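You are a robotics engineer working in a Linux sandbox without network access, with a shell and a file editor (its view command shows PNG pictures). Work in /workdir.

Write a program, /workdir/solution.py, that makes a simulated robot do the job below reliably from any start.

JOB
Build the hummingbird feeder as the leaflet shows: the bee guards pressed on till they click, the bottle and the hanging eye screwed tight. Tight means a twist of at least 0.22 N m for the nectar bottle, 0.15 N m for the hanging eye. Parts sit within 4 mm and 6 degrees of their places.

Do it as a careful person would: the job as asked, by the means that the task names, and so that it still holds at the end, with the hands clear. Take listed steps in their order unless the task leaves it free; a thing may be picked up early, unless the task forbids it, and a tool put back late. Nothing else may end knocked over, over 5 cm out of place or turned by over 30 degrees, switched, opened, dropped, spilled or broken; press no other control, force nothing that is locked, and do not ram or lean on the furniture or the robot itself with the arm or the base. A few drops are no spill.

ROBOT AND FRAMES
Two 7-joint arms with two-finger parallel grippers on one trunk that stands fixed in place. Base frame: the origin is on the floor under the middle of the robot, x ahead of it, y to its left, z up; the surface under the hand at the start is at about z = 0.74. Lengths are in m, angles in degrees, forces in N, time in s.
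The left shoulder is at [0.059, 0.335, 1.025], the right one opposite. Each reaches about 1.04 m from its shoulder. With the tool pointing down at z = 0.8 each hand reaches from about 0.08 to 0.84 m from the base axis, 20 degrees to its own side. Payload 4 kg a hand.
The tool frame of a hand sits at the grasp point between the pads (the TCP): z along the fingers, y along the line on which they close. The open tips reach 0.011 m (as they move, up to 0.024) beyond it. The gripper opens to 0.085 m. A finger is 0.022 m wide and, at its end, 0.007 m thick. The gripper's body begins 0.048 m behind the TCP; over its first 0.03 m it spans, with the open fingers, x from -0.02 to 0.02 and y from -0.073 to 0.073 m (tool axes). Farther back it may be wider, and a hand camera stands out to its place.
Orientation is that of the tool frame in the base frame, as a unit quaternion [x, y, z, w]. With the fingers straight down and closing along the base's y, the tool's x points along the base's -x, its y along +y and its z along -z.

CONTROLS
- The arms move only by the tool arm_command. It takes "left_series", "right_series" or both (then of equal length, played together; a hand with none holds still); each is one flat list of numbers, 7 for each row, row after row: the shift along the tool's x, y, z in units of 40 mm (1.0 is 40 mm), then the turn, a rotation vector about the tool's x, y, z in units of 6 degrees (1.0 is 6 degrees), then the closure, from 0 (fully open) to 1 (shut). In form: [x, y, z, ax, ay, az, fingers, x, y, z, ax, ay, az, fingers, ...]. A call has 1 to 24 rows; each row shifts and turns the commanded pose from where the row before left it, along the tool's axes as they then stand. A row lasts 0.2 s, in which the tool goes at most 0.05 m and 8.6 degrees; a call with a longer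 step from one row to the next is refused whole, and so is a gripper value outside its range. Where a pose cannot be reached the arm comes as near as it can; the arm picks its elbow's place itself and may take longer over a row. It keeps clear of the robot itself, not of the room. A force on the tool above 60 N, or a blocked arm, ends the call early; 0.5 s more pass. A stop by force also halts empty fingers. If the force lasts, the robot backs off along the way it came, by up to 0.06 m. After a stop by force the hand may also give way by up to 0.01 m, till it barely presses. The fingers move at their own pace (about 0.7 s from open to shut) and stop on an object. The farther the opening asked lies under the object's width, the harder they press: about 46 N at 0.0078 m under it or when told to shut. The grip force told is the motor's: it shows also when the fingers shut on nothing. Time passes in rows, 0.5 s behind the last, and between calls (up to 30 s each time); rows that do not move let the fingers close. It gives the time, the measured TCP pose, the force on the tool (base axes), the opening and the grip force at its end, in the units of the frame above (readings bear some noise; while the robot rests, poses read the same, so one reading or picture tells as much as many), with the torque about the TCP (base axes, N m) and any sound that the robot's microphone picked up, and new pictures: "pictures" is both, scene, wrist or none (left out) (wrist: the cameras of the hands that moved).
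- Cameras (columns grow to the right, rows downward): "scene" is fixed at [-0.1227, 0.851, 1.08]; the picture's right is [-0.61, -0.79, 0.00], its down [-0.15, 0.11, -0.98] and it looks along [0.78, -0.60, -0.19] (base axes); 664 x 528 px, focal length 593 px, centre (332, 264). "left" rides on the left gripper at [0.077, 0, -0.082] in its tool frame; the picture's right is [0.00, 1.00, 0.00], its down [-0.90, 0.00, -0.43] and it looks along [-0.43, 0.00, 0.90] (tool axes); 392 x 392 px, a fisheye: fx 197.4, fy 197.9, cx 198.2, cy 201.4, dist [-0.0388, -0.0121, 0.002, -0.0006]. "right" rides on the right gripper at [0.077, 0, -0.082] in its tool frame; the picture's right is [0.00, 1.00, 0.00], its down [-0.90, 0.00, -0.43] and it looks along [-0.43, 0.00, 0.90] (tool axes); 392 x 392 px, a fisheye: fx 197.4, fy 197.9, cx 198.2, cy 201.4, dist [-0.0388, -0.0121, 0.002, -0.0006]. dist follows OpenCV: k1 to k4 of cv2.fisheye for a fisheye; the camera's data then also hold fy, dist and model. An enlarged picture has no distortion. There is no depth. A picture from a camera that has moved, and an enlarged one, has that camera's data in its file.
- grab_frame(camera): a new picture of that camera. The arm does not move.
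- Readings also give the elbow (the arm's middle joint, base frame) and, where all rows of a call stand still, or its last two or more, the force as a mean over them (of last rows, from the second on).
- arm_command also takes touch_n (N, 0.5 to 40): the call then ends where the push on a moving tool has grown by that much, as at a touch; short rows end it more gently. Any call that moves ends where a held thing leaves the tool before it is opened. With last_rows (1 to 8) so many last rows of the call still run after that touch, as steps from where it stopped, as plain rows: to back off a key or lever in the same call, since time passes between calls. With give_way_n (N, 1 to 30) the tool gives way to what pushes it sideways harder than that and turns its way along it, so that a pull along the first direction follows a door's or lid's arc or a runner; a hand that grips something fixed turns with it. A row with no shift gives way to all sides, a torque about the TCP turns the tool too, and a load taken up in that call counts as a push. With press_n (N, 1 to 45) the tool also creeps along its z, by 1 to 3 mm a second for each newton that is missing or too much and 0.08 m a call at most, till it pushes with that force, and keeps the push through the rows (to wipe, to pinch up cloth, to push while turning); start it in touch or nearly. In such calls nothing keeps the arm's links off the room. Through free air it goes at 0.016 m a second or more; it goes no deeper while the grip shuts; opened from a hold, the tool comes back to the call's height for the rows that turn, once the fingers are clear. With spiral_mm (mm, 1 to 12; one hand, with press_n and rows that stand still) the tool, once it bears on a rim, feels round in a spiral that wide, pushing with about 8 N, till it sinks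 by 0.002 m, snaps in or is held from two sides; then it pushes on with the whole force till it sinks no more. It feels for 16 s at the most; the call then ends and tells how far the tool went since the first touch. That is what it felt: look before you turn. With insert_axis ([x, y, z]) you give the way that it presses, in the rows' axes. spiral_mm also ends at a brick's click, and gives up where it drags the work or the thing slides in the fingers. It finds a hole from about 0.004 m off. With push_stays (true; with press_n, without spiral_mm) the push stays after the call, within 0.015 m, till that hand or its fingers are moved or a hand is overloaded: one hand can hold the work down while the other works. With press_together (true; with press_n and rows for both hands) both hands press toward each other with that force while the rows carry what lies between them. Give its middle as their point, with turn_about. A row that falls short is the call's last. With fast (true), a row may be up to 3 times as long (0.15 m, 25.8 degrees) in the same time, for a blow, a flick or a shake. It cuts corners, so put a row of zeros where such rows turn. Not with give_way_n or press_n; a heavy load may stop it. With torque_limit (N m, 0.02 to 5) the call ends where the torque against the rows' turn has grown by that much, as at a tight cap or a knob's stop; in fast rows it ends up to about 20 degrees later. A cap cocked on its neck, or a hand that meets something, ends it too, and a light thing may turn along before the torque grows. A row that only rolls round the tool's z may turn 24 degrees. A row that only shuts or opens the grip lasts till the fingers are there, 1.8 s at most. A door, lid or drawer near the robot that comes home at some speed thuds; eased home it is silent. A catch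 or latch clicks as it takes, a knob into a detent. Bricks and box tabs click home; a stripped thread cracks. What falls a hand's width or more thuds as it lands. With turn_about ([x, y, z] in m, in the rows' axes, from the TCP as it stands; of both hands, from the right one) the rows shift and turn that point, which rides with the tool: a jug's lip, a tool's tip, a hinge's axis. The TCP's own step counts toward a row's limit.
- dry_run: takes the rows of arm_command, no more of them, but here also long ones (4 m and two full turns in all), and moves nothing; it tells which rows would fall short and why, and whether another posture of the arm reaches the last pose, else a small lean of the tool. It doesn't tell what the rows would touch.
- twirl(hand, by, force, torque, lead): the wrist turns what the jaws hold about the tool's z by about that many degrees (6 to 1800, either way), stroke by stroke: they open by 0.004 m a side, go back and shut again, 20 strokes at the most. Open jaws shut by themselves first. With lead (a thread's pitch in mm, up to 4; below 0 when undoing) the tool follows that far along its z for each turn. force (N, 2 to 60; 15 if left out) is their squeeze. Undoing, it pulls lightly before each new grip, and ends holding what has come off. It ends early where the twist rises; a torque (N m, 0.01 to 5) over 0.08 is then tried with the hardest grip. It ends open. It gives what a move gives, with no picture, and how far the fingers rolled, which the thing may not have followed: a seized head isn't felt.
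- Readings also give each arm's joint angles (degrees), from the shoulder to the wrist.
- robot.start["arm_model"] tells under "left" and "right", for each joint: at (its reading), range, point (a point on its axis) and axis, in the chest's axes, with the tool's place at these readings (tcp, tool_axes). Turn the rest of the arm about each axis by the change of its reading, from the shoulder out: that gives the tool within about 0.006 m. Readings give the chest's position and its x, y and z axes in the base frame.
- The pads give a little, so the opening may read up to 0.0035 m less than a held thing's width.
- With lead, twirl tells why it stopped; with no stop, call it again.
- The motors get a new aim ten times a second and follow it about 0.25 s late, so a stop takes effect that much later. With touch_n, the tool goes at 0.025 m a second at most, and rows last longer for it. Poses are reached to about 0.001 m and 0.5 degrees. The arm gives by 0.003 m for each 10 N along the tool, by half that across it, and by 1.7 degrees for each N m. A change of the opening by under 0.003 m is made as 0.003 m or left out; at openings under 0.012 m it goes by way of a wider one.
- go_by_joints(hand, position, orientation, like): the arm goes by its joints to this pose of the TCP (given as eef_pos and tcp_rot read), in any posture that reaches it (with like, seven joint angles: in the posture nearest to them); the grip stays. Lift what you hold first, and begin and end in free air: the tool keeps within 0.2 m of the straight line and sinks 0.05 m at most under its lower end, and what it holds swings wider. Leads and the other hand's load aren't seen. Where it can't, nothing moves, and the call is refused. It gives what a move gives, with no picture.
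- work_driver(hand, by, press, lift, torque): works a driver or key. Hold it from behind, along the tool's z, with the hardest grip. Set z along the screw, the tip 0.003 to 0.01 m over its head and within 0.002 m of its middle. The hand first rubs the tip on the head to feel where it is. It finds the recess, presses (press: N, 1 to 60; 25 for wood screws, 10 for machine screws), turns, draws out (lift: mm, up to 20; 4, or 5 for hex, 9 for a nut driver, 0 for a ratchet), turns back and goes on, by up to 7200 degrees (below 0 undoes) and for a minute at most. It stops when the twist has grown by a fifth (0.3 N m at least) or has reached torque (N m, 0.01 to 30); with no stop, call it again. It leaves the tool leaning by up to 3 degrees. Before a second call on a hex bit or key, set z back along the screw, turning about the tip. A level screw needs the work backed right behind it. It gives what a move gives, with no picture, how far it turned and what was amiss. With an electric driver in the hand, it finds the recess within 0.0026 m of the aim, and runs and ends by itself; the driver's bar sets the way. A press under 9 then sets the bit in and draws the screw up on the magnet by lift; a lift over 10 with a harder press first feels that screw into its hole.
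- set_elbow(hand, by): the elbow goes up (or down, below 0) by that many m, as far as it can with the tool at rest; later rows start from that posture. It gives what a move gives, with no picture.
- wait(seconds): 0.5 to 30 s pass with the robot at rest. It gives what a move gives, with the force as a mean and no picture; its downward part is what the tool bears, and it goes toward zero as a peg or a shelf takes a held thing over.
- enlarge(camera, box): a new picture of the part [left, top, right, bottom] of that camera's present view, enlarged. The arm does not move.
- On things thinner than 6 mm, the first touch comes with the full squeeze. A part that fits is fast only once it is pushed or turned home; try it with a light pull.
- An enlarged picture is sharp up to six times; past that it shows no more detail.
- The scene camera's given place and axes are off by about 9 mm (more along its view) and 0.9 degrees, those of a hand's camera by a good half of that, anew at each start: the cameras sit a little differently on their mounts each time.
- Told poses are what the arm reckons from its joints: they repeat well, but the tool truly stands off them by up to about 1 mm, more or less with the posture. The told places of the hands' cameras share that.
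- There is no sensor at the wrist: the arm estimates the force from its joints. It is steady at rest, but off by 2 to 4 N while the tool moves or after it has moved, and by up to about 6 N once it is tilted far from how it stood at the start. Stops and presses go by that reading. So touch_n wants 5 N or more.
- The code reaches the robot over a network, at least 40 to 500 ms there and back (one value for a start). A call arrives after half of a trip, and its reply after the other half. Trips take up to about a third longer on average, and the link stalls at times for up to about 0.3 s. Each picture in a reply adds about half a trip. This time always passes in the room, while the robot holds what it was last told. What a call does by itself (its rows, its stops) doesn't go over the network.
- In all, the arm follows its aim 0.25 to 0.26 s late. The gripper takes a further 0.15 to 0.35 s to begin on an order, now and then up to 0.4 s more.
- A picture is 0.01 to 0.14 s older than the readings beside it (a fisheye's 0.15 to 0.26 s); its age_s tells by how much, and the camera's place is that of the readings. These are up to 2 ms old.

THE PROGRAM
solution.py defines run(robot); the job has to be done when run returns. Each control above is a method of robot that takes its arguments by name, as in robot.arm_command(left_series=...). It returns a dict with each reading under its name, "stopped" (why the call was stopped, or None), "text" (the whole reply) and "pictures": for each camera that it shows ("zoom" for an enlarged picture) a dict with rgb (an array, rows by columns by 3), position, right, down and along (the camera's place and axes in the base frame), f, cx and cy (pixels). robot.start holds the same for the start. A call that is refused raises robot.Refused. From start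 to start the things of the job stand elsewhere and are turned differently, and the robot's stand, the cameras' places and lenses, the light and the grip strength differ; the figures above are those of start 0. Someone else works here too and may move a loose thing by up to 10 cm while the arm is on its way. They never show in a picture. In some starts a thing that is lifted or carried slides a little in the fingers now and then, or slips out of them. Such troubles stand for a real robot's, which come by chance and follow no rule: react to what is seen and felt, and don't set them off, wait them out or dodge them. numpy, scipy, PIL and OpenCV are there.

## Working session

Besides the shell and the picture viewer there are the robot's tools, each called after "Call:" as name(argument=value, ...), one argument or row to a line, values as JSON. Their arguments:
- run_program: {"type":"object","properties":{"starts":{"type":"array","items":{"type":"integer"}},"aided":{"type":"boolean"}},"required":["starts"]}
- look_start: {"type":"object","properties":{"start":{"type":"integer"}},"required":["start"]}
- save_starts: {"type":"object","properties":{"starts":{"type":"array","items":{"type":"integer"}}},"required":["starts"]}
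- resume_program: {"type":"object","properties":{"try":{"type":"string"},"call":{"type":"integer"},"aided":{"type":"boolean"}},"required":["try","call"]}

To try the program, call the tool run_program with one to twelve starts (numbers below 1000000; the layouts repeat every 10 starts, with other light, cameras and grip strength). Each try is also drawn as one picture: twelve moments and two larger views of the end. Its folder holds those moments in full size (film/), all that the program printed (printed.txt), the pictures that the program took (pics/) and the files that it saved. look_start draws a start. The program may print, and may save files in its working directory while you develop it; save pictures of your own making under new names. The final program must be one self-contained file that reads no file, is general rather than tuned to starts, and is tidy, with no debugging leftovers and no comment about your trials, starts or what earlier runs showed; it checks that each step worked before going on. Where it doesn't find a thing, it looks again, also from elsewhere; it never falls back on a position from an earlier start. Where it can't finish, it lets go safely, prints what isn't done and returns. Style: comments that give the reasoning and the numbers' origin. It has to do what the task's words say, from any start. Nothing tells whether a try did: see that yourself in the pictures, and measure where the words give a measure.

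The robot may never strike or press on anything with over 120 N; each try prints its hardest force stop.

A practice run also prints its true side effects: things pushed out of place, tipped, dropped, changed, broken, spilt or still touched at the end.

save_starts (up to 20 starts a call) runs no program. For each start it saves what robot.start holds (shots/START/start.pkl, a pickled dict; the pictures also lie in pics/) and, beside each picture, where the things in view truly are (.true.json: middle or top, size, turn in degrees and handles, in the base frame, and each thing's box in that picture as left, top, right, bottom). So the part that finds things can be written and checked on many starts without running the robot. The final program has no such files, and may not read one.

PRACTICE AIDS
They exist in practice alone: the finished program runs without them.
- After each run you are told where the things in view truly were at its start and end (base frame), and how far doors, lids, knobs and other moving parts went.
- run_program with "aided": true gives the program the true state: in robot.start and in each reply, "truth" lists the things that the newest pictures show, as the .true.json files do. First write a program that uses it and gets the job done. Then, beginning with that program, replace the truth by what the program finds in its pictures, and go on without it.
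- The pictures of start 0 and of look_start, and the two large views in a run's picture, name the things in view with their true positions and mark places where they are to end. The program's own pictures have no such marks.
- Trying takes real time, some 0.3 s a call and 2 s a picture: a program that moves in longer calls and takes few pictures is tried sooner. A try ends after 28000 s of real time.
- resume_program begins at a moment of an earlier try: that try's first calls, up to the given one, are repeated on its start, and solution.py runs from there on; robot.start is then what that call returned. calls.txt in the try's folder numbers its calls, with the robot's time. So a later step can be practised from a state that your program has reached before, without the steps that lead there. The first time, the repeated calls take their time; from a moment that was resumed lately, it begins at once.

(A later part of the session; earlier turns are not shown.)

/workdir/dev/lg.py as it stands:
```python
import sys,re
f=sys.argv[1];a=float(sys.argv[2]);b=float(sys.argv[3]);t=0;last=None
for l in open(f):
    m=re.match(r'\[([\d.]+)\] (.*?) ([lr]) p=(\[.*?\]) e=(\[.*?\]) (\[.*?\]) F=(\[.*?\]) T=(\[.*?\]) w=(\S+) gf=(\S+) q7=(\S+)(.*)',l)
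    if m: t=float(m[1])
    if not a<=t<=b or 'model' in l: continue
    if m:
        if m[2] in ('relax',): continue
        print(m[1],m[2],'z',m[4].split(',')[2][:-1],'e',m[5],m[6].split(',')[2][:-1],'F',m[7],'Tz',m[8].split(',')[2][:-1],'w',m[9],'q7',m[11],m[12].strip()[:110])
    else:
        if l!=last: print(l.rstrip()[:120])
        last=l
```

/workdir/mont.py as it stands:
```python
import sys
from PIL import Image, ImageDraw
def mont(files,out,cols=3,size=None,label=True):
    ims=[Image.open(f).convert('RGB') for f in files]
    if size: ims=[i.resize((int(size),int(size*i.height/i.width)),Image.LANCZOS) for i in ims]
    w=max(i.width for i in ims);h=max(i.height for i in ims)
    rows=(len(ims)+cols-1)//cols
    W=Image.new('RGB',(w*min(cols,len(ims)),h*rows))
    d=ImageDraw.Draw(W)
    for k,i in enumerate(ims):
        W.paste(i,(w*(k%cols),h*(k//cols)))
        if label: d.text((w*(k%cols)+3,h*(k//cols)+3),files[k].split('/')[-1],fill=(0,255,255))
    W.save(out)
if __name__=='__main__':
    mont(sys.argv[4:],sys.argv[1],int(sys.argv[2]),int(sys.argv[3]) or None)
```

```bash
cd /workdir; for s in 0 10; do echo == $s; awk '/hold model/{f=1} f' runs/010_start$s/log.txt | grep -v "TRUE feeder" | sed 's/, /,/g' | cut -c1-175 | head -56; done
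```

```text
== 0
hold model 0.4872847596605708 -167.54746979041644 43.074038350475504 173.94312727829129
[120.1] joints r p=[0.6288,0.1898,0.8857] e=[-0.1,-0.0,-0.0] [-0.2,0.3,0.3] F=[-2.1,4.9,-4.0] T=[-0.17,-0.4,-0.51] w=0.0852 gf=0.1 q7=60.3  
[14.1,70.5,-55.2,97.9,-20.6,-56.5,60.3]
[121.7] pre r p=[0.6441,0.2007,0.8183] e=[0.2,-0.4,-0.6] [0.1,0.1,0.3] F=[-2.2,4.9,-4.0] T=[-0.07,-0.31,-0.53] w=0.0276 gf=0.0 q7=58.0  
[123.4] in r p=[0.6734,0.2237,0.8044] e=[-0.5,-0.1,-0.8] [0.1,0.1,0.2] F=[-1.9,4.7,-3.4] T=[-0.18,-0.28,-0.4] w=0.0276 gf=0.0 q7=58.5  
[124.7] grip r p=[0.6739,0.2232,0.8057] e=[0.0,-0.6,0.5] [0.1,0.1,0.2] F=[-1.8,4.9,-3.6] T=[-0.27,-0.33,-0.46] w=0.0153 gf=45.4 q7=58.5  
[18.0,81.2,-51.4,83.3,-13.2,-50.9,58.5]
[126.5] press l p=[0.7224,0.2601,0.8915] e=[-0.1,-0.2,2.8] [0.1,-0.1,0.2] F=[-4.0,-1.4,4.1] T=[0.38,-0.5,0.13] w=0.0576 gf=45.4 q7=-115.9  
   tau -0.005829999999999558
131.1 stroke tot 240 tau -0.008 RF [-2.1,4.9,-3.7] RT -0.44 LT -0.03 LF [-0.4,-1.8,4.5] lag 0.36 z 0.8896 q7 97.5  
   TRUE nectar bottle [0.723,0.259,0.853] 31.0 0 [0.78,0.925]
[138.8] regrip l p=[0.7225,0.2603,0.8897] e=[-0.0,0.0,3.1] [-0.1,0.1,-0.0] F=[-1.0,-1.8,4.1] T=[0.22,0.0,-0.13] w=0.0579 gf=45.6 q7=-108.5  
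   tau 0.0012100000000004885
143.4 stroke tot 480 tau 0.143 RF [-2.4,4.9,-3.7] RT -0.58 LT -0.09 LF [-2.6,-3.1,4.5] lag 0.00 z 0.8875 q7 98.2  
   TRUE nectar bottle [0.722,0.26,0.851] 152.0 0 [0.778,0.923]
[151.0] regrip l p=[0.7221,0.2598,0.8871] e=[-0.4,-0.5,2.6] [-0.1,0.1,0.4] F=[-2.0,-1.0,4.8] T=[0.33,-0.2,0.01] w=0.0576 gf=45.5 q7=-108.0  
   tau 0.18531000000000042
151.9 ramp tot 495 tau 0.185 RF [-1.8,5.0,-3.9] RT -0.64 LT 0.07 LF [-1.4,-0.2,3.3] lag 0.37 z 0.887 q7 -96.3  
152.9 ramp tot 510 tau 0.204 RF [-1.9,5.1,-3.9] RT -0.65 LT -0.08 LF [-3.0,-0.7,5.5] lag 0.26 z 0.8869 q7 -84.6  
153.8 ramp tot 525 tau 0.189 RF [-1.9,5.0,-3.8] RT -0.64 LT -0.13 LF [0.7,-3.0,2.6] lag 0.46 z 0.8868 q7 -73.7  
154.7 ramp tot 540 tau 0.188 RF [-2.0,4.9,-3.9] RT -0.64 LT 0.03 LF [-0.5,0.5,3.4] lag 0.26 z 0.8866 q7 -62.3  
155.6 ramp tot 555 tau 0.204 RF [-2.3,5.0,-3.8] RT -0.64 LT -0.08 LF [0.5,0.3,3.0] lag 0.18 z 0.8865 q7 -51.2  
156.5 ramp tot 570 tau 0.227 RF [-2.5,5.1,-3.8] RT -0.65 LT -0.16 LF [-0.5,0.8,2.1] lag 0.16 z 0.8864 q7 -40.2  
157.4 ramp tot 585 tau 0.224 RF [-2.7,5.1,-3.7] RT -0.64 LT -0.04 LF [-0.2,-0.5,2.9] lag 0.43 z 0.8863 q7 -29.2  
158.3 ramp tot 600 tau 0.219 RF [-2.7,5.0,-3.8] RT -0.64 LT 0.01 LF [-1.7,-1.5,4.9] lag 0.49 z 0.8862 q7 -17.9  
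159.2 ramp tot 615 tau 0.242 RF [-2.4,5.5,-3.8] RT -0.65 LT 0.0 LF [-1.0,-0.9,5.6] lag 0.33 z 0.8861 q7 -6.0  
160.2 ramp tot 630 tau 0.228 RF [-2.7,5.2,-3.7] RT -0.64 LT -0.1 LF [-0.7,-2.1,3.9] lag 0.13 z 0.886 q7 6.1  
161.1 ramp tot 645 tau 0.215 RF [-2.6,5.2,-3.8] RT -0.63 LT -0.13 LF [-1.6,-2.1,3.4] lag 0.33 z 0.8858 q7 20.1  
162.1 ramp tot 660 tau 0.211 RF [-2.5,5.2,-3.8] RT -0.63 LT 0.12 LF [-2.1,-2.2,4.8] lag 0.35 z 0.8857 q7 34.2  
163.0 ramp tot 675 tau 0.225 RF [-2.6,5.2,-3.8] RT -0.64 LT -0.09 LF [-0.4,-2.2,4.4] lag 0.37 z 0.8855 q7 48.4  
164.0 ramp tot 690 tau 0.226 RF [-2.5,5.3,-3.9] RT -0.64 LT 0.03 LF [-2.2,-3.3,5.1] lag 0.42 z 0.8854 q7 62.8  
164.9 ramp tot 705 tau 0.223 RF [-2.3,5.4,-3.7] RT -0.64 LT -0.05 LF [-0.3,-2.1,3.7] lag 0.14 z 0.8853 q7 77.3  
165.8 ramp tot 720 tau 0.243 RF [-2.3,5.4,-3.8] RT -0.66 LT -0.03 LF [-3.0,-2.8,4.8] lag 0.16 z 0.8852 q7 91.7  
166.8 ramp tot 735 tau 0.303 RF [-3.8,8.7,-4.0] RT -0.49 LT 0.27 LF [0.1,-2.9,2.7] lag 0.80 z 0.8852 q7 105.5  
167.7 ramp tot 738 tau 0.393 RF [-3.6,9.9,-4.0] RT -0.52 LT 0.23 LF [-0.6,-3.8,2.6] lag 0.71 z 0.8855 q7 108.6  
168.6 ramp tot 741 tau 0.320 RF [-4.8,9.5,-3.0] RT -0.43 LT 0.34 LF [-0.8,-5.1,2.4] lag 0.88 z 0.8859 q7 111.4  
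   TRUE nectar bottle [0.723,0.256,0.849] -109.0 1 [0.776,0.922]
[176.0] regrip l p=[0.7227,0.2606,0.8864] e=[0.2,0.3,3.5] [-0.1,0.1,0.6] F=[0.7,0.7,4.5] T=[0.14,0.02,-0.17] w=0.0579 gf=45.5 q7=-88.5  
   tau 0.2297400000000004
177.1 ramp tot 756 tau 0.469 RF [-6.6,8.3,-3.0] RT -0.57 LT 0.24 LF [0.9,-0.9,4.7] lag 0.99 z 0.8869 q7 -77.5  
178.1 ramp tot 759 tau 0.399 RF [-7.2,8.4,-3.0] RT -0.48 LT 0.24 LF [2.2,-1.8,4.9] lag 0.98 z 0.8871 q7 -74.5  
179.0 ramp tot 762 tau 0.456 RF [-7.3,10.2,-3.5] RT -0.44 LT 0.27 LF [1.4,-2.4,3.6] lag 0.81 z 0.8872 q7 -71.8  
180.0 ramp tot 765 tau 0.528 RF [-7.3,11.1,-3.6] RT -0.46 LT 0.42 LF [2.2,-4.2,3.9] lag 1.04 z 0.8873 q7 -69.1  
180.8 ramp tot 768 tau 0.621 RF [-7.8,11.8,-3.5] RT -0.5 LT 0.44 LF [1.7,-6.1,4.5] lag 1.01 z 0.8874 q7 -66.2  
181.7 ramp tot 771 tau 0.788 RF [-8.3,13.3,-3.4] RT -0.57 LT 0.59 LF [1.5,-5.9,5.3] lag 0.89 z 0.8877 q7 -63.4  
182.6 ramp tot 774 tau 0.735 RF [-7.8,14.6,-3.8] RT -0.46 LT 0.56 LF [3.2,-7.1,4.3] lag 0.84 z 0.8879 q7 -60.4  
183.6 ramp tot 777 tau 0.756 RF [-7.5,15.7,-3.1] RT -0.43 LT 0.63 LF [3.6,-10.2,5.3] lag 1.01 z 0.8883 q7 -57.9  
184.5 ramp tot 780 tau 0.736 RF [-7.4,16.9,-3.1] RT -0.34 LT 0.63 LF [2.9,-12.0,6.5] lag 1.08 z 0.8886 q7 -55.2  
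185.4 ramp tot 783 tau 0.818 RF [-7.1,17.8,-2.8] RT -0.38 LT 0.69 LF [1.7,-12.7,8.6] lag 1.15 z 0.8891 q7 -52.4  
186.4 ramp tot 786 tau 0.810 RF [-7.3,18.5,-2.6] RT -0.33 LT 0.84 LF [2.2,-11.8,7.6] lag 1.28 z 0.8891 q7 -49.8  
187.3 ramp tot 789 tau 0.696 RF [-6.7,19.6,-3.2] RT -0.17 LT 0.89 LF [1.0,-13.0,8.8] lag 1.21 z 0.8896 q7 -47.0  
188.2 ramp tot 792 tau 0.794 RF [-6.0,20.5,-3.1] RT -0.23 LT 0.93 LF [1.0,-14.3,9.2] lag 1.29 z 0.89 q7 -44.3  
189.1 ramp tot 795 tau 0.836 RF [-6.3,20.8,-3.3] RT -0.25 LT 0.89 LF [1.5,-15.0,7.8] lag 1.41 z 0.89 q7 -41.5  
190.0 ramp tot 798 tau 0.720 RF [-6.4,20.2,-3.0] RT -0.16 LT 0.74 LF [2.1,-12.6,7.4] lag 0.96 z 0.8902 q7 -38.1  
191.0 ramp tot 801 tau 0.677 RF [-8.1,19.0,-2.9] RT -0.13 LT 0.9 LF [1.4,-13.9,8.0] lag 1.13 z 0.8901 q7 -35.5  
192.0 ramp tot 804 tau 0.812 RF [-7.4,20.1,-2.8] RT -0.22 LT 0.87 LF [1.6,-14.2,8.1] lag 1.45 z 0.8905 q7 -33.0  
== 10
hold model 0.474513052192942 -169.5199180045854 44.84422624754403 175.22617400320414
[113.5] joints r p=[0.6272,0.1742,0.8861] e=[0.3,0.4,0.4] [-0.0,0.0,0.0] F=[-0.7,-3.6,0.8] T=[0.16,-0.37,0.43] w=0.0852 gf=0.0 q7=59.1  
[12.4,70.2,-55.2,100.5,-19.3,-57.8,59.1]
[115.0] pre r p=[0.6416,0.1853,0.8188] e=[-0.3,0.2,-0.1] [-0.0,-0.0,-0.2] F=[-3.1,-2.6,0.3] T=[0.02,-0.56,0.2] w=0.0276 gf=0.0 q7=57.6  
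[116.5] in r p=[0.6718,0.2082,0.8049] e=[-0.1,0.4,-0.3] [0.1,0.0,-0.1] F=[-2.3,-3.7,0.4] T=[0.01,-0.46,0.48] w=0.0276 gf=0.1 q7=58.1  
[117.9] grip r p=[0.6716,0.2082,0.8049] e=[-0.3,0.4,-0.3] [-0.0,-0.0,-0.2] F=[-2.4,-3.4,0.5] T=[-0.02,-0.47,0.49] w=0.008 gf=46.8 q7=58.1  
[16.4,81.0,-51.5,86.0,-12.2,-52.5,58.1]
[119.5] press l p=[0.7198,0.2439,0.8899] e=[-0.1,0.4,3.1] [-0.2,-0.0,-0.0] F=[0.5,-1.8,4.8] T=[0.41,0.16,0.03] w=0.0572 gf=46.4 q7=-117.7  
   tau -0.022780000000000022
124.1 stroke tot 240 tau 0.054 RF [-2.5,-3.8,2.0] RT 0.42 LT 0.07 LF [0.9,-1.0,4.6] lag 0.16 z 0.8877 q7 96.0  
   TRUE nectar bottle [0.72,0.244,0.853] 140.0 0 [0.78,0.925]
[131.9] regrip l p=[0.7196,0.2443,0.8875] e=[-0.3,0.8,2.8] [-0.4,-0.3,-0.0] F=[-2.4,0.7,5.5] T=[-0.12,-0.17,-0.05] w=0.058 gf=46.5 q7=-110.9  
   tau 0.029309999999999947
136.3 stroke tot 480 tau 0.039 RF [-2.7,-2.6,0.7] RT 0.5 LT -0.09 LF [-0.5,-2.5,4.0] lag 0.00 z 0.8853 q7 97.1  
   TRUE nectar bottle [0.72,0.244,0.851] -99.0 0 [0.778,0.923]
[143.5] regrip l p=[0.7195,0.2441,0.8855] e=[-0.4,0.5,3.2] [-0.4,-0.3,-0.3] F=[-1.5,0.0,6.9] T=[0.04,0.12,-0.09] w=0.0576 gf=46.2 q7=-110.7  
   tau 0.18807000000000007
144.4 ramp tot 495 tau 0.180 RF [-3.0,-2.4,1.9] RT 0.38 LT 0.19 LF [-2.8,-0.3,7.2] lag -0.14 z 0.8853 q7 -99.0  
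145.2 ramp tot 510 tau 0.172 RF [-3.0,-2.8,1.9] RT 0.37 LT -0.01 LF [-0.7,-0.2,6.5] lag -0.09 z 0.8853 q7 -87.7  
146.1 ramp tot 525 tau 0.212 RF [-2.9,-2.7,1.9] RT 0.33 LT -0.04 LF [-0.3,-0.9,6.1] lag -0.05 z 0.8852 q7 -76.8  
147.0 ramp tot 540 tau 0.134 RF [-3.1,-2.8,1.9] RT 0.41 LT -0.08 LF [-1.1,-3.0,7.2] lag 0.16 z 0.885 q7 -66.0  
147.8 ramp tot 555 tau 0.156 RF [-3.7,-3.0,1.8] RT 0.4 LT -0.01 LF [-0.4,-1.1,6.0] lag 0.13 z 0.8849 q7 -54.9  
148.6 ramp tot 570 tau 0.174 RF [-4.1,-2.9,1.9] RT 0.4 LT 0.0 LF [1.3,-0.1,3.8] lag 0.01 z 0.8848 q7 -43.8  
149.7 ramp tot 585 tau 0.303 RF [-4.2,-2.4,1.5] RT 0.3 LT 0.13 LF [-0.8,-0.3,5.3] lag -0.08 z 0.8847 q7 -32.3  
150.5 ramp tot 587 tau 0.284 RF [-4.1,-2.3,1.5] RT 0.32 LT 0.16 LF [-0.9,-1.6,6.6] lag 0.18 z 0.8846 q7 -30.6  
151.4 ramp tot 589 tau 0.284 RF [-4.4,-2.5,1.4] RT 0.32 LT 0.08 LF [-1.5,-2.0,6.0] lag -0.12 z 0.8846 q7 -28.4  
152.3 ramp tot 591 tau 0.295 RF [-3.9,-1.5,1.5] RT 0.34 LT 0.03 LF [-1.3,-1.2,5.7] lag 0.15 z 0.8846 q7 -26.8  
153.1 ramp tot 593 tau 0.270 RF [-4.3,-2.1,1.5] RT 0.35 LT 0.08 LF [-0.7,0.2,4.5] lag -0.03 z 0.8846 q7 -24.7  
153.9 ramp tot 595 tau 0.285 RF [-4.3,-2.0,1.4] RT 0.34 LT 0.12 LF [-0.1,-0.8,4.3] lag 0.13 z 0.8845 q7 -23.0  
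154.8 ramp tot 597 tau 0.230 RF [-4.7,-2.4,1.4] RT 0.39 LT 0.14 LF [1.1,-0.7,4.2] lag -0.05 z 0.8845 q7 -20.9  
155.6 ramp tot 612 tau 0.248 RF [-4.8,-2.3,1.1] RT 0.38 LT 0.13 LF [2.7,-3.3,4.9] lag 0.04 z 0.8847 q7 -9.9  
156.4 ramp tot 614 tau 0.232 RF [-4.5,-2.0,1.2] RT 0.4 LT 0.01 LF [0.1,-1.4,4.5] lag -0.04 z 0.8845 q7 -7.7  
157.3 ramp tot 629 tau 0.145 RF [-4.7,-2.5,1.2] RT 0.47 LT 0.07 LF [2.2,-2.2,4.1] lag 0.14 z 0.8844 q7 4.2  
158.1 ramp tot 644 tau 0.129 RF [-4.4,-2.4,0.9] RT 0.48 LT -0.06 LF [1.4,-2.0,5.6] lag 0.06 z 0.8844 q7 16.8  
159.0 ramp tot 659 tau 0.159 RF [-4.4,-2.2,0.9] RT 0.46 LT 0.16 LF [0.9,-2.9,6.6] lag 0.08 z 0.8839 q7 31.0  
159.9 ramp tot 674 tau 0.123 RF [-4.1,-2.1,0.7] RT 0.49 LT -0.01 LF [0.7,-0.9,5.7] lag 0.17 z 0.884 q7 44.9  
160.8 ramp tot 689 tau 0.081 RF [-3.5,-1.9,0.8] RT 0.52 LT 0.05 LF [1.0,-2.5,5.0] lag 0.04 z 0.8838 q7 59.2  
161.7 ramp tot 704 tau 0.115 RF [-3.2,-1.4,0.7] RT 0.5 LT 0.12 LF [-0.1,-2.6,5.0] lag 0.10 z 0.8838 q7 73.8  
162.6 ramp tot 719 tau 0.086 RF [-3.1,-1.5,0.8] RT 0.52 LT 0.07 LF [0.5,-3.9,5.1] lag 0.08 z 0.8836 q7 88.3  
163.6 ramp tot 734 tau 0.075 RF [-4.2,1.0,0.5] RT 0.68 LT 0.6 LF [0.8,-8.6,6.6] lag 0.41 z 0.8844 q7 101.9  
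164.5 ramp tot 749 tau 0.365 RF [-4.4,6.5,-0.3] RT 0.68 LT 0.87 LF [0.8,-10.8,8.4] lag 0.90 z 0.8852 q7 115.7  
   TRUE nectar bottle [0.721,0.235,0.85] -8.0 2 [0.777,0.924]
[171.6] regrip l p=[0.7205,0.2442,0.8856] e=[0.6,0.6,3.4] [-0.5,-0.3,-0.1] F=[-0.2,-1.4,3.8] T=[0.18,0.01,0.11] w=0.0572 gf=45.9 q7=-81.7  
   tau 0.1320800000000002
172.4 ramp tot 764 tau 0.297 RF [-5.5,2.0,-0.4] RT 0.55 LT 0.43 LF [3.5,-6.9,5.4] lag 0.76 z 0.886 q7 -71.1  
173.2 ramp tot 766 tau 0.297 RF [-5.2,2.2,-0.7] RT 0.55 LT 0.37 LF [3.4,-6.2,5.1] lag 0.63 z 0.8863 q7 -69.1  
174.1 ramp tot 768 tau 0.370 RF [-5.8,2.5,-2.1] RT 0.51 LT 0.61 LF [4.4,-7.5,5.5] lag 0.91 z 0.8866 q7 -67.4  
174.9 ramp tot 770 tau 0.472 RF [-6.7,3.2,-1.0] RT 0.47 LT 0.65 LF [2.7,-7.9,5.7] lag 0.78 z 0.8866 q7 -65.5  
175.7 ramp tot 772 tau 0.544 RF [-6.5,4.7,-0.6] RT 0.47 LT 0.52 LF [4.1,-7.5,6.4] lag 0.71 z 0.8867 q7 -63.8  
176.6 ramp tot 774 tau 0.571 RF [-7.0,4.8,-0.4] RT 0.46 LT 0.62 LF [2.7,-8.2,6.5] lag 0.90 z 0.887 q7 -61.9  
177.4 ramp tot 776 tau 0.572 RF [-7.4,5.5,-0.5] RT 0.51 LT 0.6 LF [3.0,-8.1,7.5] lag 0.99 z 0.887 q7 -60.2  
178.2 ramp tot 778 tau 0.546 RF [-6.7,6.5,0.1] RT 0.57 LT 0.68 LF [2.7,-10.5,7.4] lag 0.67 z 0.8873 q7 -58.2  
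179.1 ramp tot 780 tau 0.610 RF [-7.0,7.2,0.1] RT 0.55 LT 0.69 LF [3.0,-10.0,6.5] lag 0.83 z 0.8876 q7 -56.4  
179.9 ramp tot 782 tau 0.704 RF [-5.8,8.1,1.2] RT 0.47 LT 0.76 LF [3.1,-9.7,7.3] lag 0.98 z 0.8879 q7 -54.5  
180.9 ramp tot 784 tau 0.693 RF [-6.8,8.2,0.6] RT 0.51 LT 0.95 LF [2.9,-11.5,7.2] lag 0.97 z 0.8882 q7 -52.7  
181.9 ramp tot 786 tau 0.622 RF [-6.3,8.4,0.5] RT 0.58 LT 0.86 LF [2.5,-11.6,6.5] lag 1.18 z 0.8883 q7 -51.1  
```

```bash
cd /workdir && python3 mont.py /tmp/m.png 4 480 runs/010_start0/*hold*.png $(ls runs/010_start0/*scene.png | tail -4) runs/010_start0/film/11* runs/010_start20/film/0[2-6]*
```

```text
(no output)
```

View /tmp/m.png

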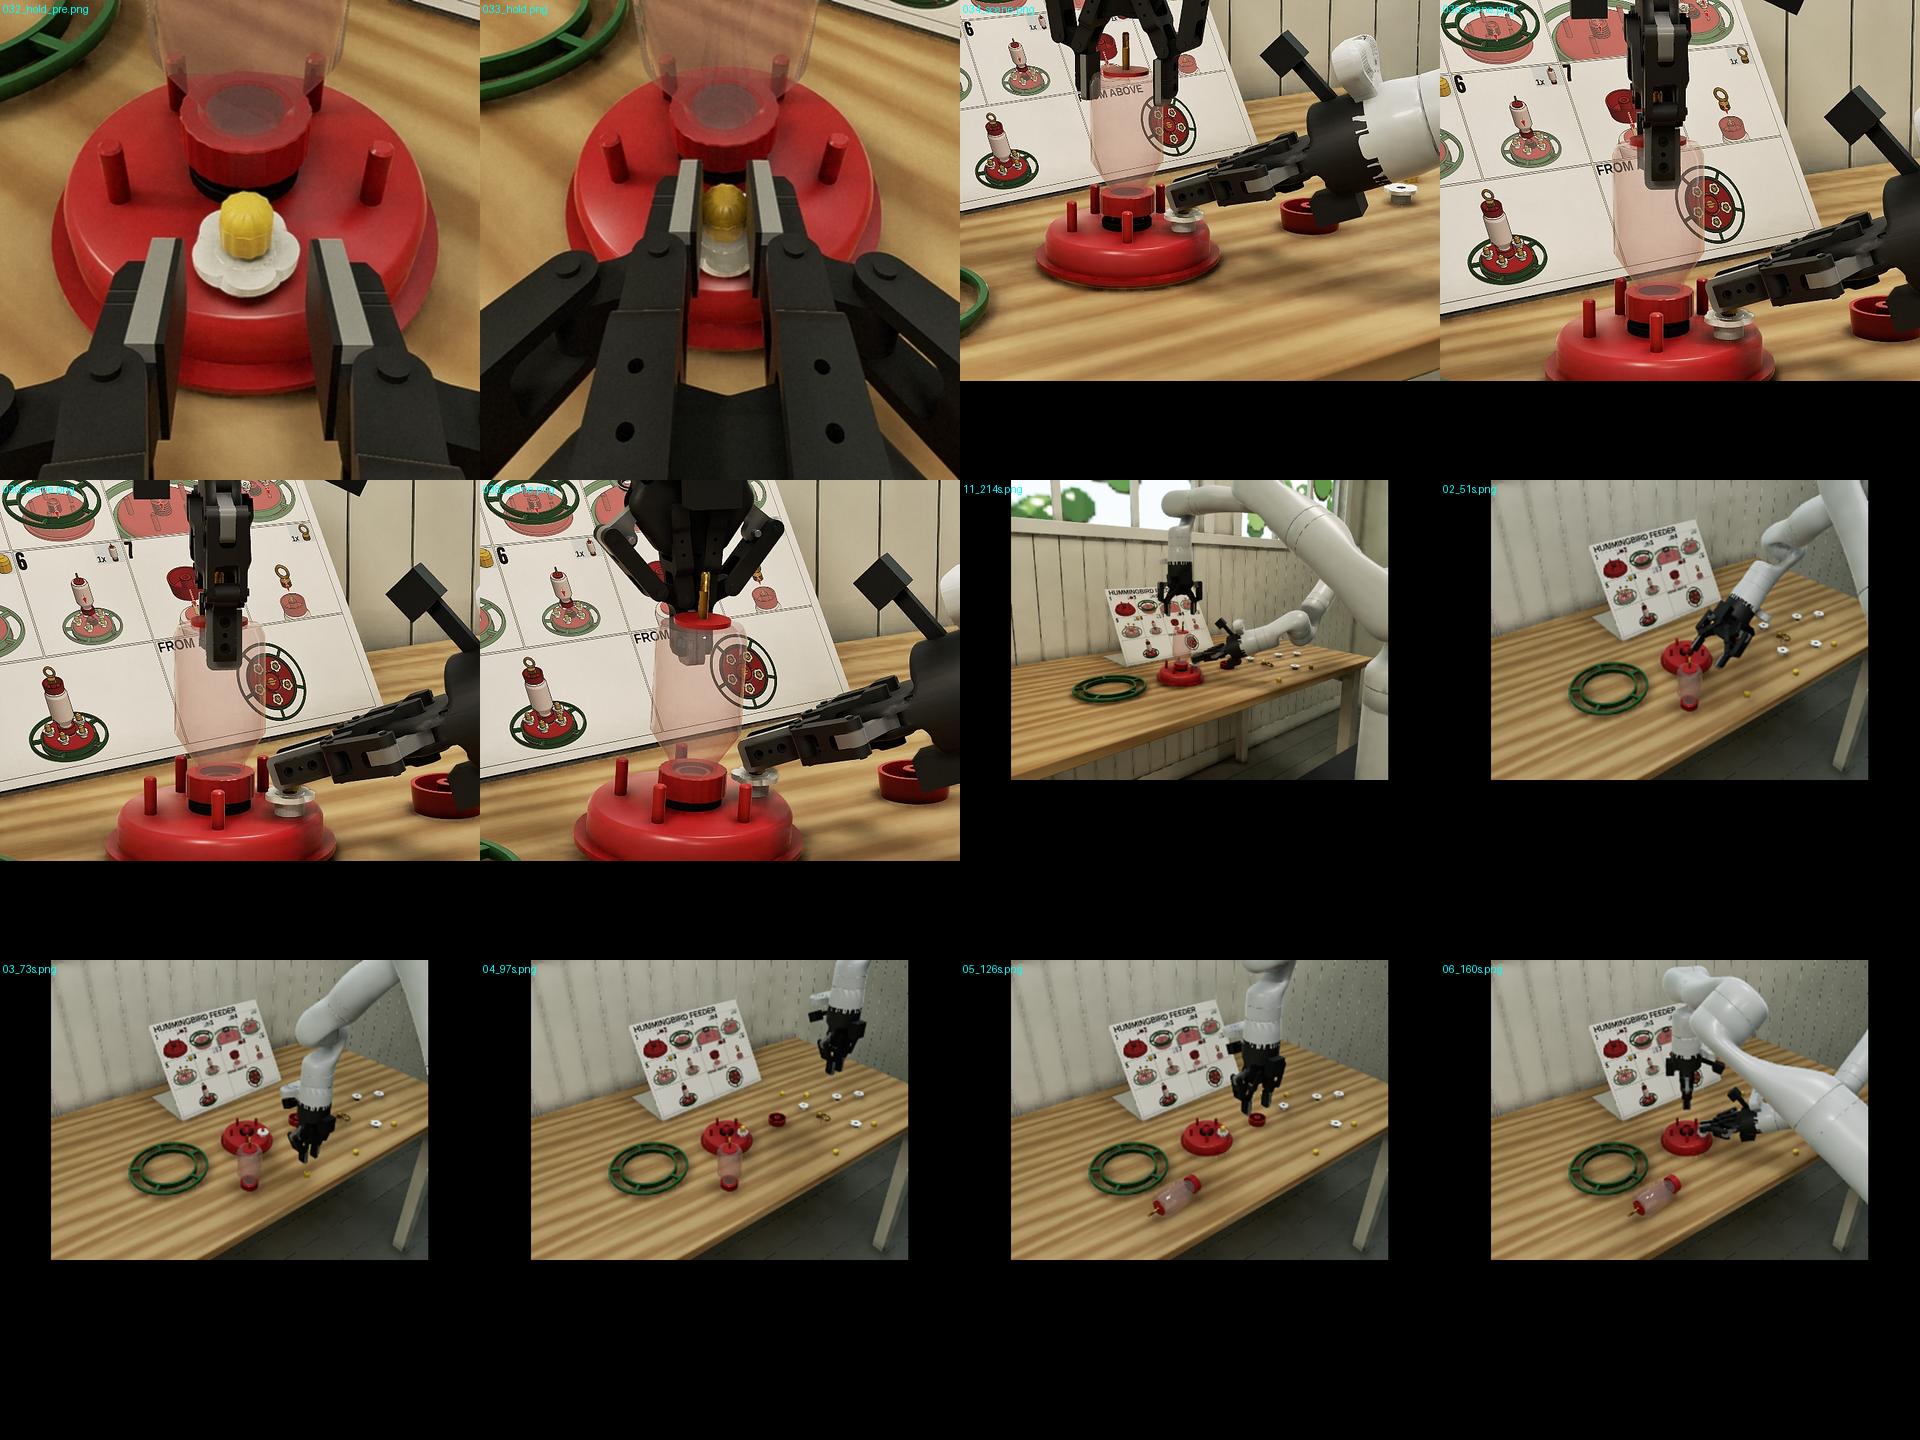

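```bash
cd /workdir && for s in 0 10; do echo == $s; awk '/hold model/{f=1} f' runs/010_start$s/log.txt | sed 's/, /,/g' | cut -c1-175 | tail -n +58 | awk 'NR%3==1 || /heard|TRUE/' | tail -14; done; grep -h -i "heard" runs/010_start*/log.txt | cut -c1-60,150-260 | head -20; python3 dev/lg.py runs/010_start10/log.txt 55 100 | cut -c1-150
```

```text
== 0
190.0 ramp tot 798 tau 0.720 RF [-6.4,20.2,-3.0] RT -0.16 LT 0.74 LF [2.1,-12.6,7.4] lag 0.96 z 0.8902 q7 -38.1  
192.9 ramp tot 807 tau 0.989 RF [-7.8,21.6,-3.1] RT -0.29 LT 0.91 LF [0.4,-14.1,8.9] lag 1.44 z 0.8905 q7 -30.3  
195.6 ramp tot 816 tau 1.094 RF [-7.4,24.7,-3.4] RT -0.22 LT 1.18 LF [0.9,-17.8,8.7] lag 1.57 z 0.8909 q7 -22.1  
198.3 ramp tot 825 tau 1.516 RF [-6.0,28.3,-3.3] RT -0.46 LT 1.3 LF [-1.1,-19.6,9.4] lag 1.71 z 0.892 q7 -13.6  
201.0 ramp tot 834 tau 1.504 RF [-4.0,30.6,-2.9] RT -0.36 LT 1.35 LF [-2.9,-22.5,11.6] lag 1.71 z 0.893 q7 -5.4  
203.6 ramp tot 843 tau 1.394 RF [-5.1,29.6,-2.5] RT -0.28 LT 1.12 LF [-0.8,-23.5,12.6] lag 1.30 z 0.8955 q7 3.3  
206.8 ramp tot 852 tau 1.020 RF [-10.1,23.4,-1.3] RT -0.13 LT 0.43 LF [9.8,-15.7,19.2] lag 0.20 z 0.9017 q7 13.4  
   TRUE feeder base [0.694,0.282,0.772] 137.0 5 [0.737,0.807]
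   TRUE nectar bottle [0.687,0.28,0.854] -60.0 5 [0.779,0.929]
[212.9] grip l p=[0.7234,0.2611,0.8828] e=[0.1,-0.1,-0.1] [0.0,0.0,0.0] F=[-0.9,-0.1,1.5] T=[0.07,-0.3,0.0] w=0.0747 gf=0.0 q7=15.5  
== 10
179.9 ramp tot 782 tau 0.704 RF [-5.8,8.1,1.2] RT 0.47 LT 0.76 LF [3.1,-9.7,7.3] lag 0.98 z 0.8879 q7 -54.5  
182.7 ramp tot 788 tau 0.713 RF [-6.3,9.5,1.0] RT 0.55 LT 0.92 LF [2.4,-12.7,7.2] lag 1.23 z 0.8885 q7 -49.3  
185.3 ramp tot 794 tau 0.991 RF [-6.7,12.2,1.0] RT 0.43 LT 1.16 LF [0.6,-15.5,7.8] lag 1.28 z 0.889 q7 -43.8  
187.8 ramp tot 800 tau 1.085 RF [-7.3,13.7,1.8] RT 0.43 LT 1.13 LF [2.8,-16.0,9.2] lag 1.47 z 0.8901 q7 -38.1  
190.4 ramp tot 806 tau 0.968 RF [-5.6,15.4,2.1] RT 0.61 LT 1.07 LF [0.8,-18.4,8.9] lag 1.16 z 0.8903 q7 -32.2  
192.8 ramp tot 812 tau 1.122 RF [-4.9,17.5,2.6] RT 0.56 LT 1.16 LF [1.8,-18.7,9.8] lag 1.43 z 0.8908 q7 -26.9  
195.4 ramp tot 818 tau 1.140 RF [-5.3,19.1,1.7] RT 0.65 LT 1.07 LF [0.0,-20.1,8.3] lag 1.06 z 0.8916 q7 -21.0  
197.9 ramp tot 824 tau 1.165 RF [-6.4,18.5,2.1] RT 0.62 LT 1.05 LF [4.7,-20.6,10.8] lag 1.12 z 0.8919 q7 -15.6  
200.5 ramp tot 830 tau 1.145 RF [-7.5,17.4,1.9] RT 0.61 LT 1.33 LF [3.3,-21.3,10.9] lag 1.22 z 0.8921 q7 -10.2  
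203.0 ramp tot 836 tau 1.264 RF [-7.4,19.5,1.8] RT 0.63 LT 1.39 LF [4.0,-19.9,11.4] lag 1.36 z 0.8924 q7 -4.6  
205.6 ramp tot 842 tau 1.070 RF [-8.7,17.1,0.7] RT 0.72 LT 0.87 LF [6.3,-20.1,12.9] lag 0.83 z 0.8942 q7 1.8  
   TRUE feeder base [0.709,0.256,0.785] 98.0 17 [0.732,0.838]
   TRUE nectar bottle [0.689,0.245,0.863] 14.0 17 [0.784,0.943]
[211.5] grip l p=[0.7266,0.2421,0.8917] e=[-0.3,0.5,0.3] [0.0,0.0,0.0] F=[-0.3,-1.1,0.4] T=[0.26,-0.17,-0.04] w=0.0748 gf=0.1 q7=2.9  
[128.0] back l p=[0.5507,0.398,0.9011] e=[-0.5,0.4,-0.1] [-0
55.7 hover feeder flower z 0.8185 e [-1.7,-0.4,-0.2] 0.0 F [-1.1,-2.0,0.9] Tz 0.16 w 0.0448 q7 -21.1 
57.2 down z 0.7682 e [-1.2,0.6,-0.5] 0.0 F [-0.4,-2.3,2.6] Tz 0.19 w 0.0448 q7 -21.0 
58.4 grip z 0.768 e [-1.3,0.7,-0.7] 0.0 F [-0.5,-2.2,2.6] Tz 0.17 w 0.03 q7 -21.0 
   TRUE feeder flower [0.586, 0.01, 0.747] 26.0 0 [0.74, 0.754]
   TRUE feeder flower [0.715, -0.046, 0.747] 58.0 0 [0.74, 0.754]
   TRUE feeder flower [0.66, -0.252, 0.747] 138.0 0 [0.74, 0.754]
   TRUE feeder flower [0.551, -0.096, 0.747] 89.0 0 [0.74, 0.754]
   TRUE feeder flower [0.691, -0.178, 0.747] -15.0 0 [0.74, 0.754]
59.8 lift z 0.7988 e [-1.1,0.3,0.1] 0.0 F [0.3,-0.9,0.9] Tz -0.04 w 0.03 q7 -21.0 
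63.3 over z 0.8299 e [-0.9,-1.8,-0.8] 0.0 F [-0.3,-1.3,0.6] Tz -0.08 w 0.03 q7 0.7 
post [0.68326277 0.22931651 0.794     ] {'name': 'feeder flower', 'centre': [0.683, 0.227, 0.809], 'size': [0.032, 0.03,
65.0 lower z 0.8199 e [0.0,0.0,0.0] 0.0 F [-0.2,-2.3,2.5] Tz 0.06 w 0.03 q7 0.7 stopped in row 1 (left hand): the force on the tool changed by as much
{'name': 'feeder flower', 'centre': [0.683, 0.228, 0.799], 'size': [0.032, 0.03, 0.014], 'yaw': 26.0, 'tilt': 4, 'foot_t
67.3 grip z 0.8203 e [-0.5,0.7,0.4] 0.0 F [0.3,-3.3,1.9] Tz 0.01 w 0.0376 q7 0.7 
68.1 up z 0.8477 e [-1.2,1.2,-1.0] 0.0 F [-1.2,-2.0,0.3] Tz 0.13 w 0.0372 q7 0.8 
{'name': 'feeder flower', 'centre': [0.683, 0.23, 0.777], 'size': [0.032, 0.03, 0.014], 'yaw': 10.0, 'tilt': 0, 'foot_to
   TRUE feeder base [0.72, 0.257, 0.767] 91.0 0 [0.74, 0.794]
70.6 hover bee guard z 0.8177 e [-0.6,1.2,0.2] -0.3 F [-0.8,-2.8,1.1] Tz 0.12 w 0.0296 q7 -11.8 
72.1 down z 0.7671 e [-0.1,0.7,-0.4] -0.5 F [1.7,-2.5,2.4] Tz 0.14 w 0.0296 q7 -11.6 
73.5 grip z 0.7673 e [-0.2,0.8,-0.2] -0.5 F [1.5,-2.5,2.4] Tz 0.12 w 0.0 q7 -11.6 
   TRUE bee guard [0.521, -0.144, 0.747] -50.0 0 [0.74, 0.755]
   TRUE bee guard [0.499, 0.162, 0.747] 59.0 0 [0.74, 0.755]
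   TRUE bee guard [0.817, -0.052, 0.747] 140.0 0 [0.74, 0.755]
   TRUE bee guard [0.763, -0.11, 0.747] 180.0 0 [0.74, 0.755]
   TRUE bee guard [0.497, 0.055, 0.747] -147.0 0 [0.74, 0.755]
74.8 lift z 0.7972 e [0.0,1.5,-0.3] -0.5 F [-0.8,-1.0,-0.4] Tz -0.15 w 0.0 q7 -11.6 
77.6 over z 0.8331 e [-0.2,0.7,1.6] -0.3 F [-1.0,-1.2,0.4] Tz -0.03 w 0.0 q7 -7.8 
post [0.68326277 0.22931651 0.794     ] {'name': 'bee guard', 'centre': [0.499, 0.162, 0.747], 'size': [0.016, 0.016, 0.
80.1 lower z 0.818 e [0.0,0.0,0.0] 0.0 F [0.8,-0.1,3.1] Tz 0.2 w 0.0 q7 -7.8 stopped in row 7 (left hand): the force on the tool changed by as much as
{'name': 'bee guard', 'centre': [0.499, 0.162, 0.747], 'size': [0.016, 0.016, 0.015], 'yaw': 59.0, 'tilt': 0, 'foot_top_
81.2 push z 0.818 e [-0.0,-0.0,2.0] -0.0 F [-0.2,0.1,5.3] Tz 0.17 w 0.0 q7 -7.8 
82.0 push z 0.8179 e [-0.0,-0.0,3.9] -0.0 F [-1.3,0.4,8.2] Tz 0.2 w 0.0 q7 -7.7 
82.9 push z 0.8179 e [0.1,-0.0,5.9] -0.0 F [-2.4,0.5,10.9] Tz 0.21 w 0.0 q7 -7.7 
83.7 push z 0.8179 e [0.1,-0.0,7.9] -0.0 F [-3.5,0.8,13.9] Tz 0.18 w 0.0 q7 -7.7 
84.5 push z 0.8179 e [0.3,-0.0,9.9] -0.0 F [-4.6,1.0,16.6] Tz 0.2 w 0.0 q7 -7.7 
85.4 push z 0.8178 e [0.6,0.1,11.8] -0.0 F [-5.4,0.4,19.2] Tz 0.09 w 0.0 q7 -7.7 
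86.2 push z 0.8178 e [0.6,0.1,13.8] -0.0 F [-5.5,0.0,21.5] Tz 0.13 w 0.0 q7 -7.7 
87.0 push z 0.8177 e [0.5,0.1,15.7] -0.0 F [-6.8,0.3,24.5] Tz 0.11 w 0.0 q7 -7.7 
87.9 push z 0.8177 e [0.5,0.1,17.7] -0.0 F [-8.0,0.5,27.1] Tz 0.13 w 0.0 q7 -7.6 
91.0 grip z 0.8177 e [-0.2,0.0,0.0] 0.1 F [1.3,-1.9,3.7] Tz 0.03 w 0.0248 q7 -8.2 
92.0 up z 0.8606 e [-0.6,-0.1,-0.9] 0.2 F [-1.2,-0.7,2.9] Tz -0.05 w 0.0248 q7 -8.2 
   TRUE feeder base [0.72, 0.244, 0.767] 91.0 0 [0.74, 0.794]
94.0  z 0.9685 e [-0.6,-0.3,-1.5] 0.2 F [-0.3,-0.6,0.5] Tz -0.02 w 0.0248 q7 -6.8 
95.8 hover z 0.9168 e [-0.3,0.3,-2.2] 0.3 F [0.3,-1.2,0.9] Tz 0.02 w 0.078 q7 -4.2 
97.2 down z 0.8473 e [-0.8,-0.5,-1.7] 0.2 F [-0.1,-0.5,2.2] Tz 0.24 w 0.078 q7 -3.8 
99.1 grip z 0.8477 e [-0.9,-0.4,-1.3] 0.2 F [-0.4,-0.5,1.8] Tz 0.18 w 0.0572 q7 -3.8 
   TRUE nectar bottle [0.57, 0.361, 0.813] -90.0 0 [0.74, 0.885]
```

```bash
cd /workdir && for d in runs/008_start0 runs/009_start* runs/010_start*; do echo $d $(stat -c '%y' $d/log.txt $d/film.png $d/solution.py $d/001_all.png | cut -c12-19) $(tail -1 $d/calls.txt); done; ls runs/010_start30/pics | wc -l; head -c 600 runs/010_start30/printed.txt
```

```text
runs/008_start0 10:41:18 00:00:00 10:40:01 10:40:22 22 28.3 s enlarge
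runs/009_start0 11:23:33 00:00:00 10:44:50 10:45:39 339 472.4 s arm_command
runs/009_start10 11:26:53 00:00:00 10:44:47 10:45:38 369 514.0 s arm_command
runs/009_start20 11:09:29 00:00:00 10:44:48 10:45:39 255 331.0 s arm_command
runs/009_start30 11:08:29 00:00:00 10:44:47 10:45:40 300 411.3 s arm_command
runs/010_start0 11:54:09 00:00:00 11:33:14 11:33:54 158 214.0 s arm_command
runs/010_start10 11:56:08 00:00:00 11:33:13 11:33:54 169 212.5 s arm_command
runs/010_start20 12:20:57 00:00:00 11:33:14 11:33:54 371 497.4 s arm_command
runs/010_start30 12:32:21 00:00:00 11:33:14 11:33:53 381 581.5 s arm_command
136
536 is not a number from 0 to 528
536 is not a number from 0 to 528
536 is not a number from 0 to 528
831 is not a number from 0 to 528
831 is not a number from 0 to 528
831 is not a number from 0 to 528
831 is not a number from 0 to 528
831 is not a number from 0 to 528
831 is not a number from 0 to 528
831 is not a number from 0 to 528
```

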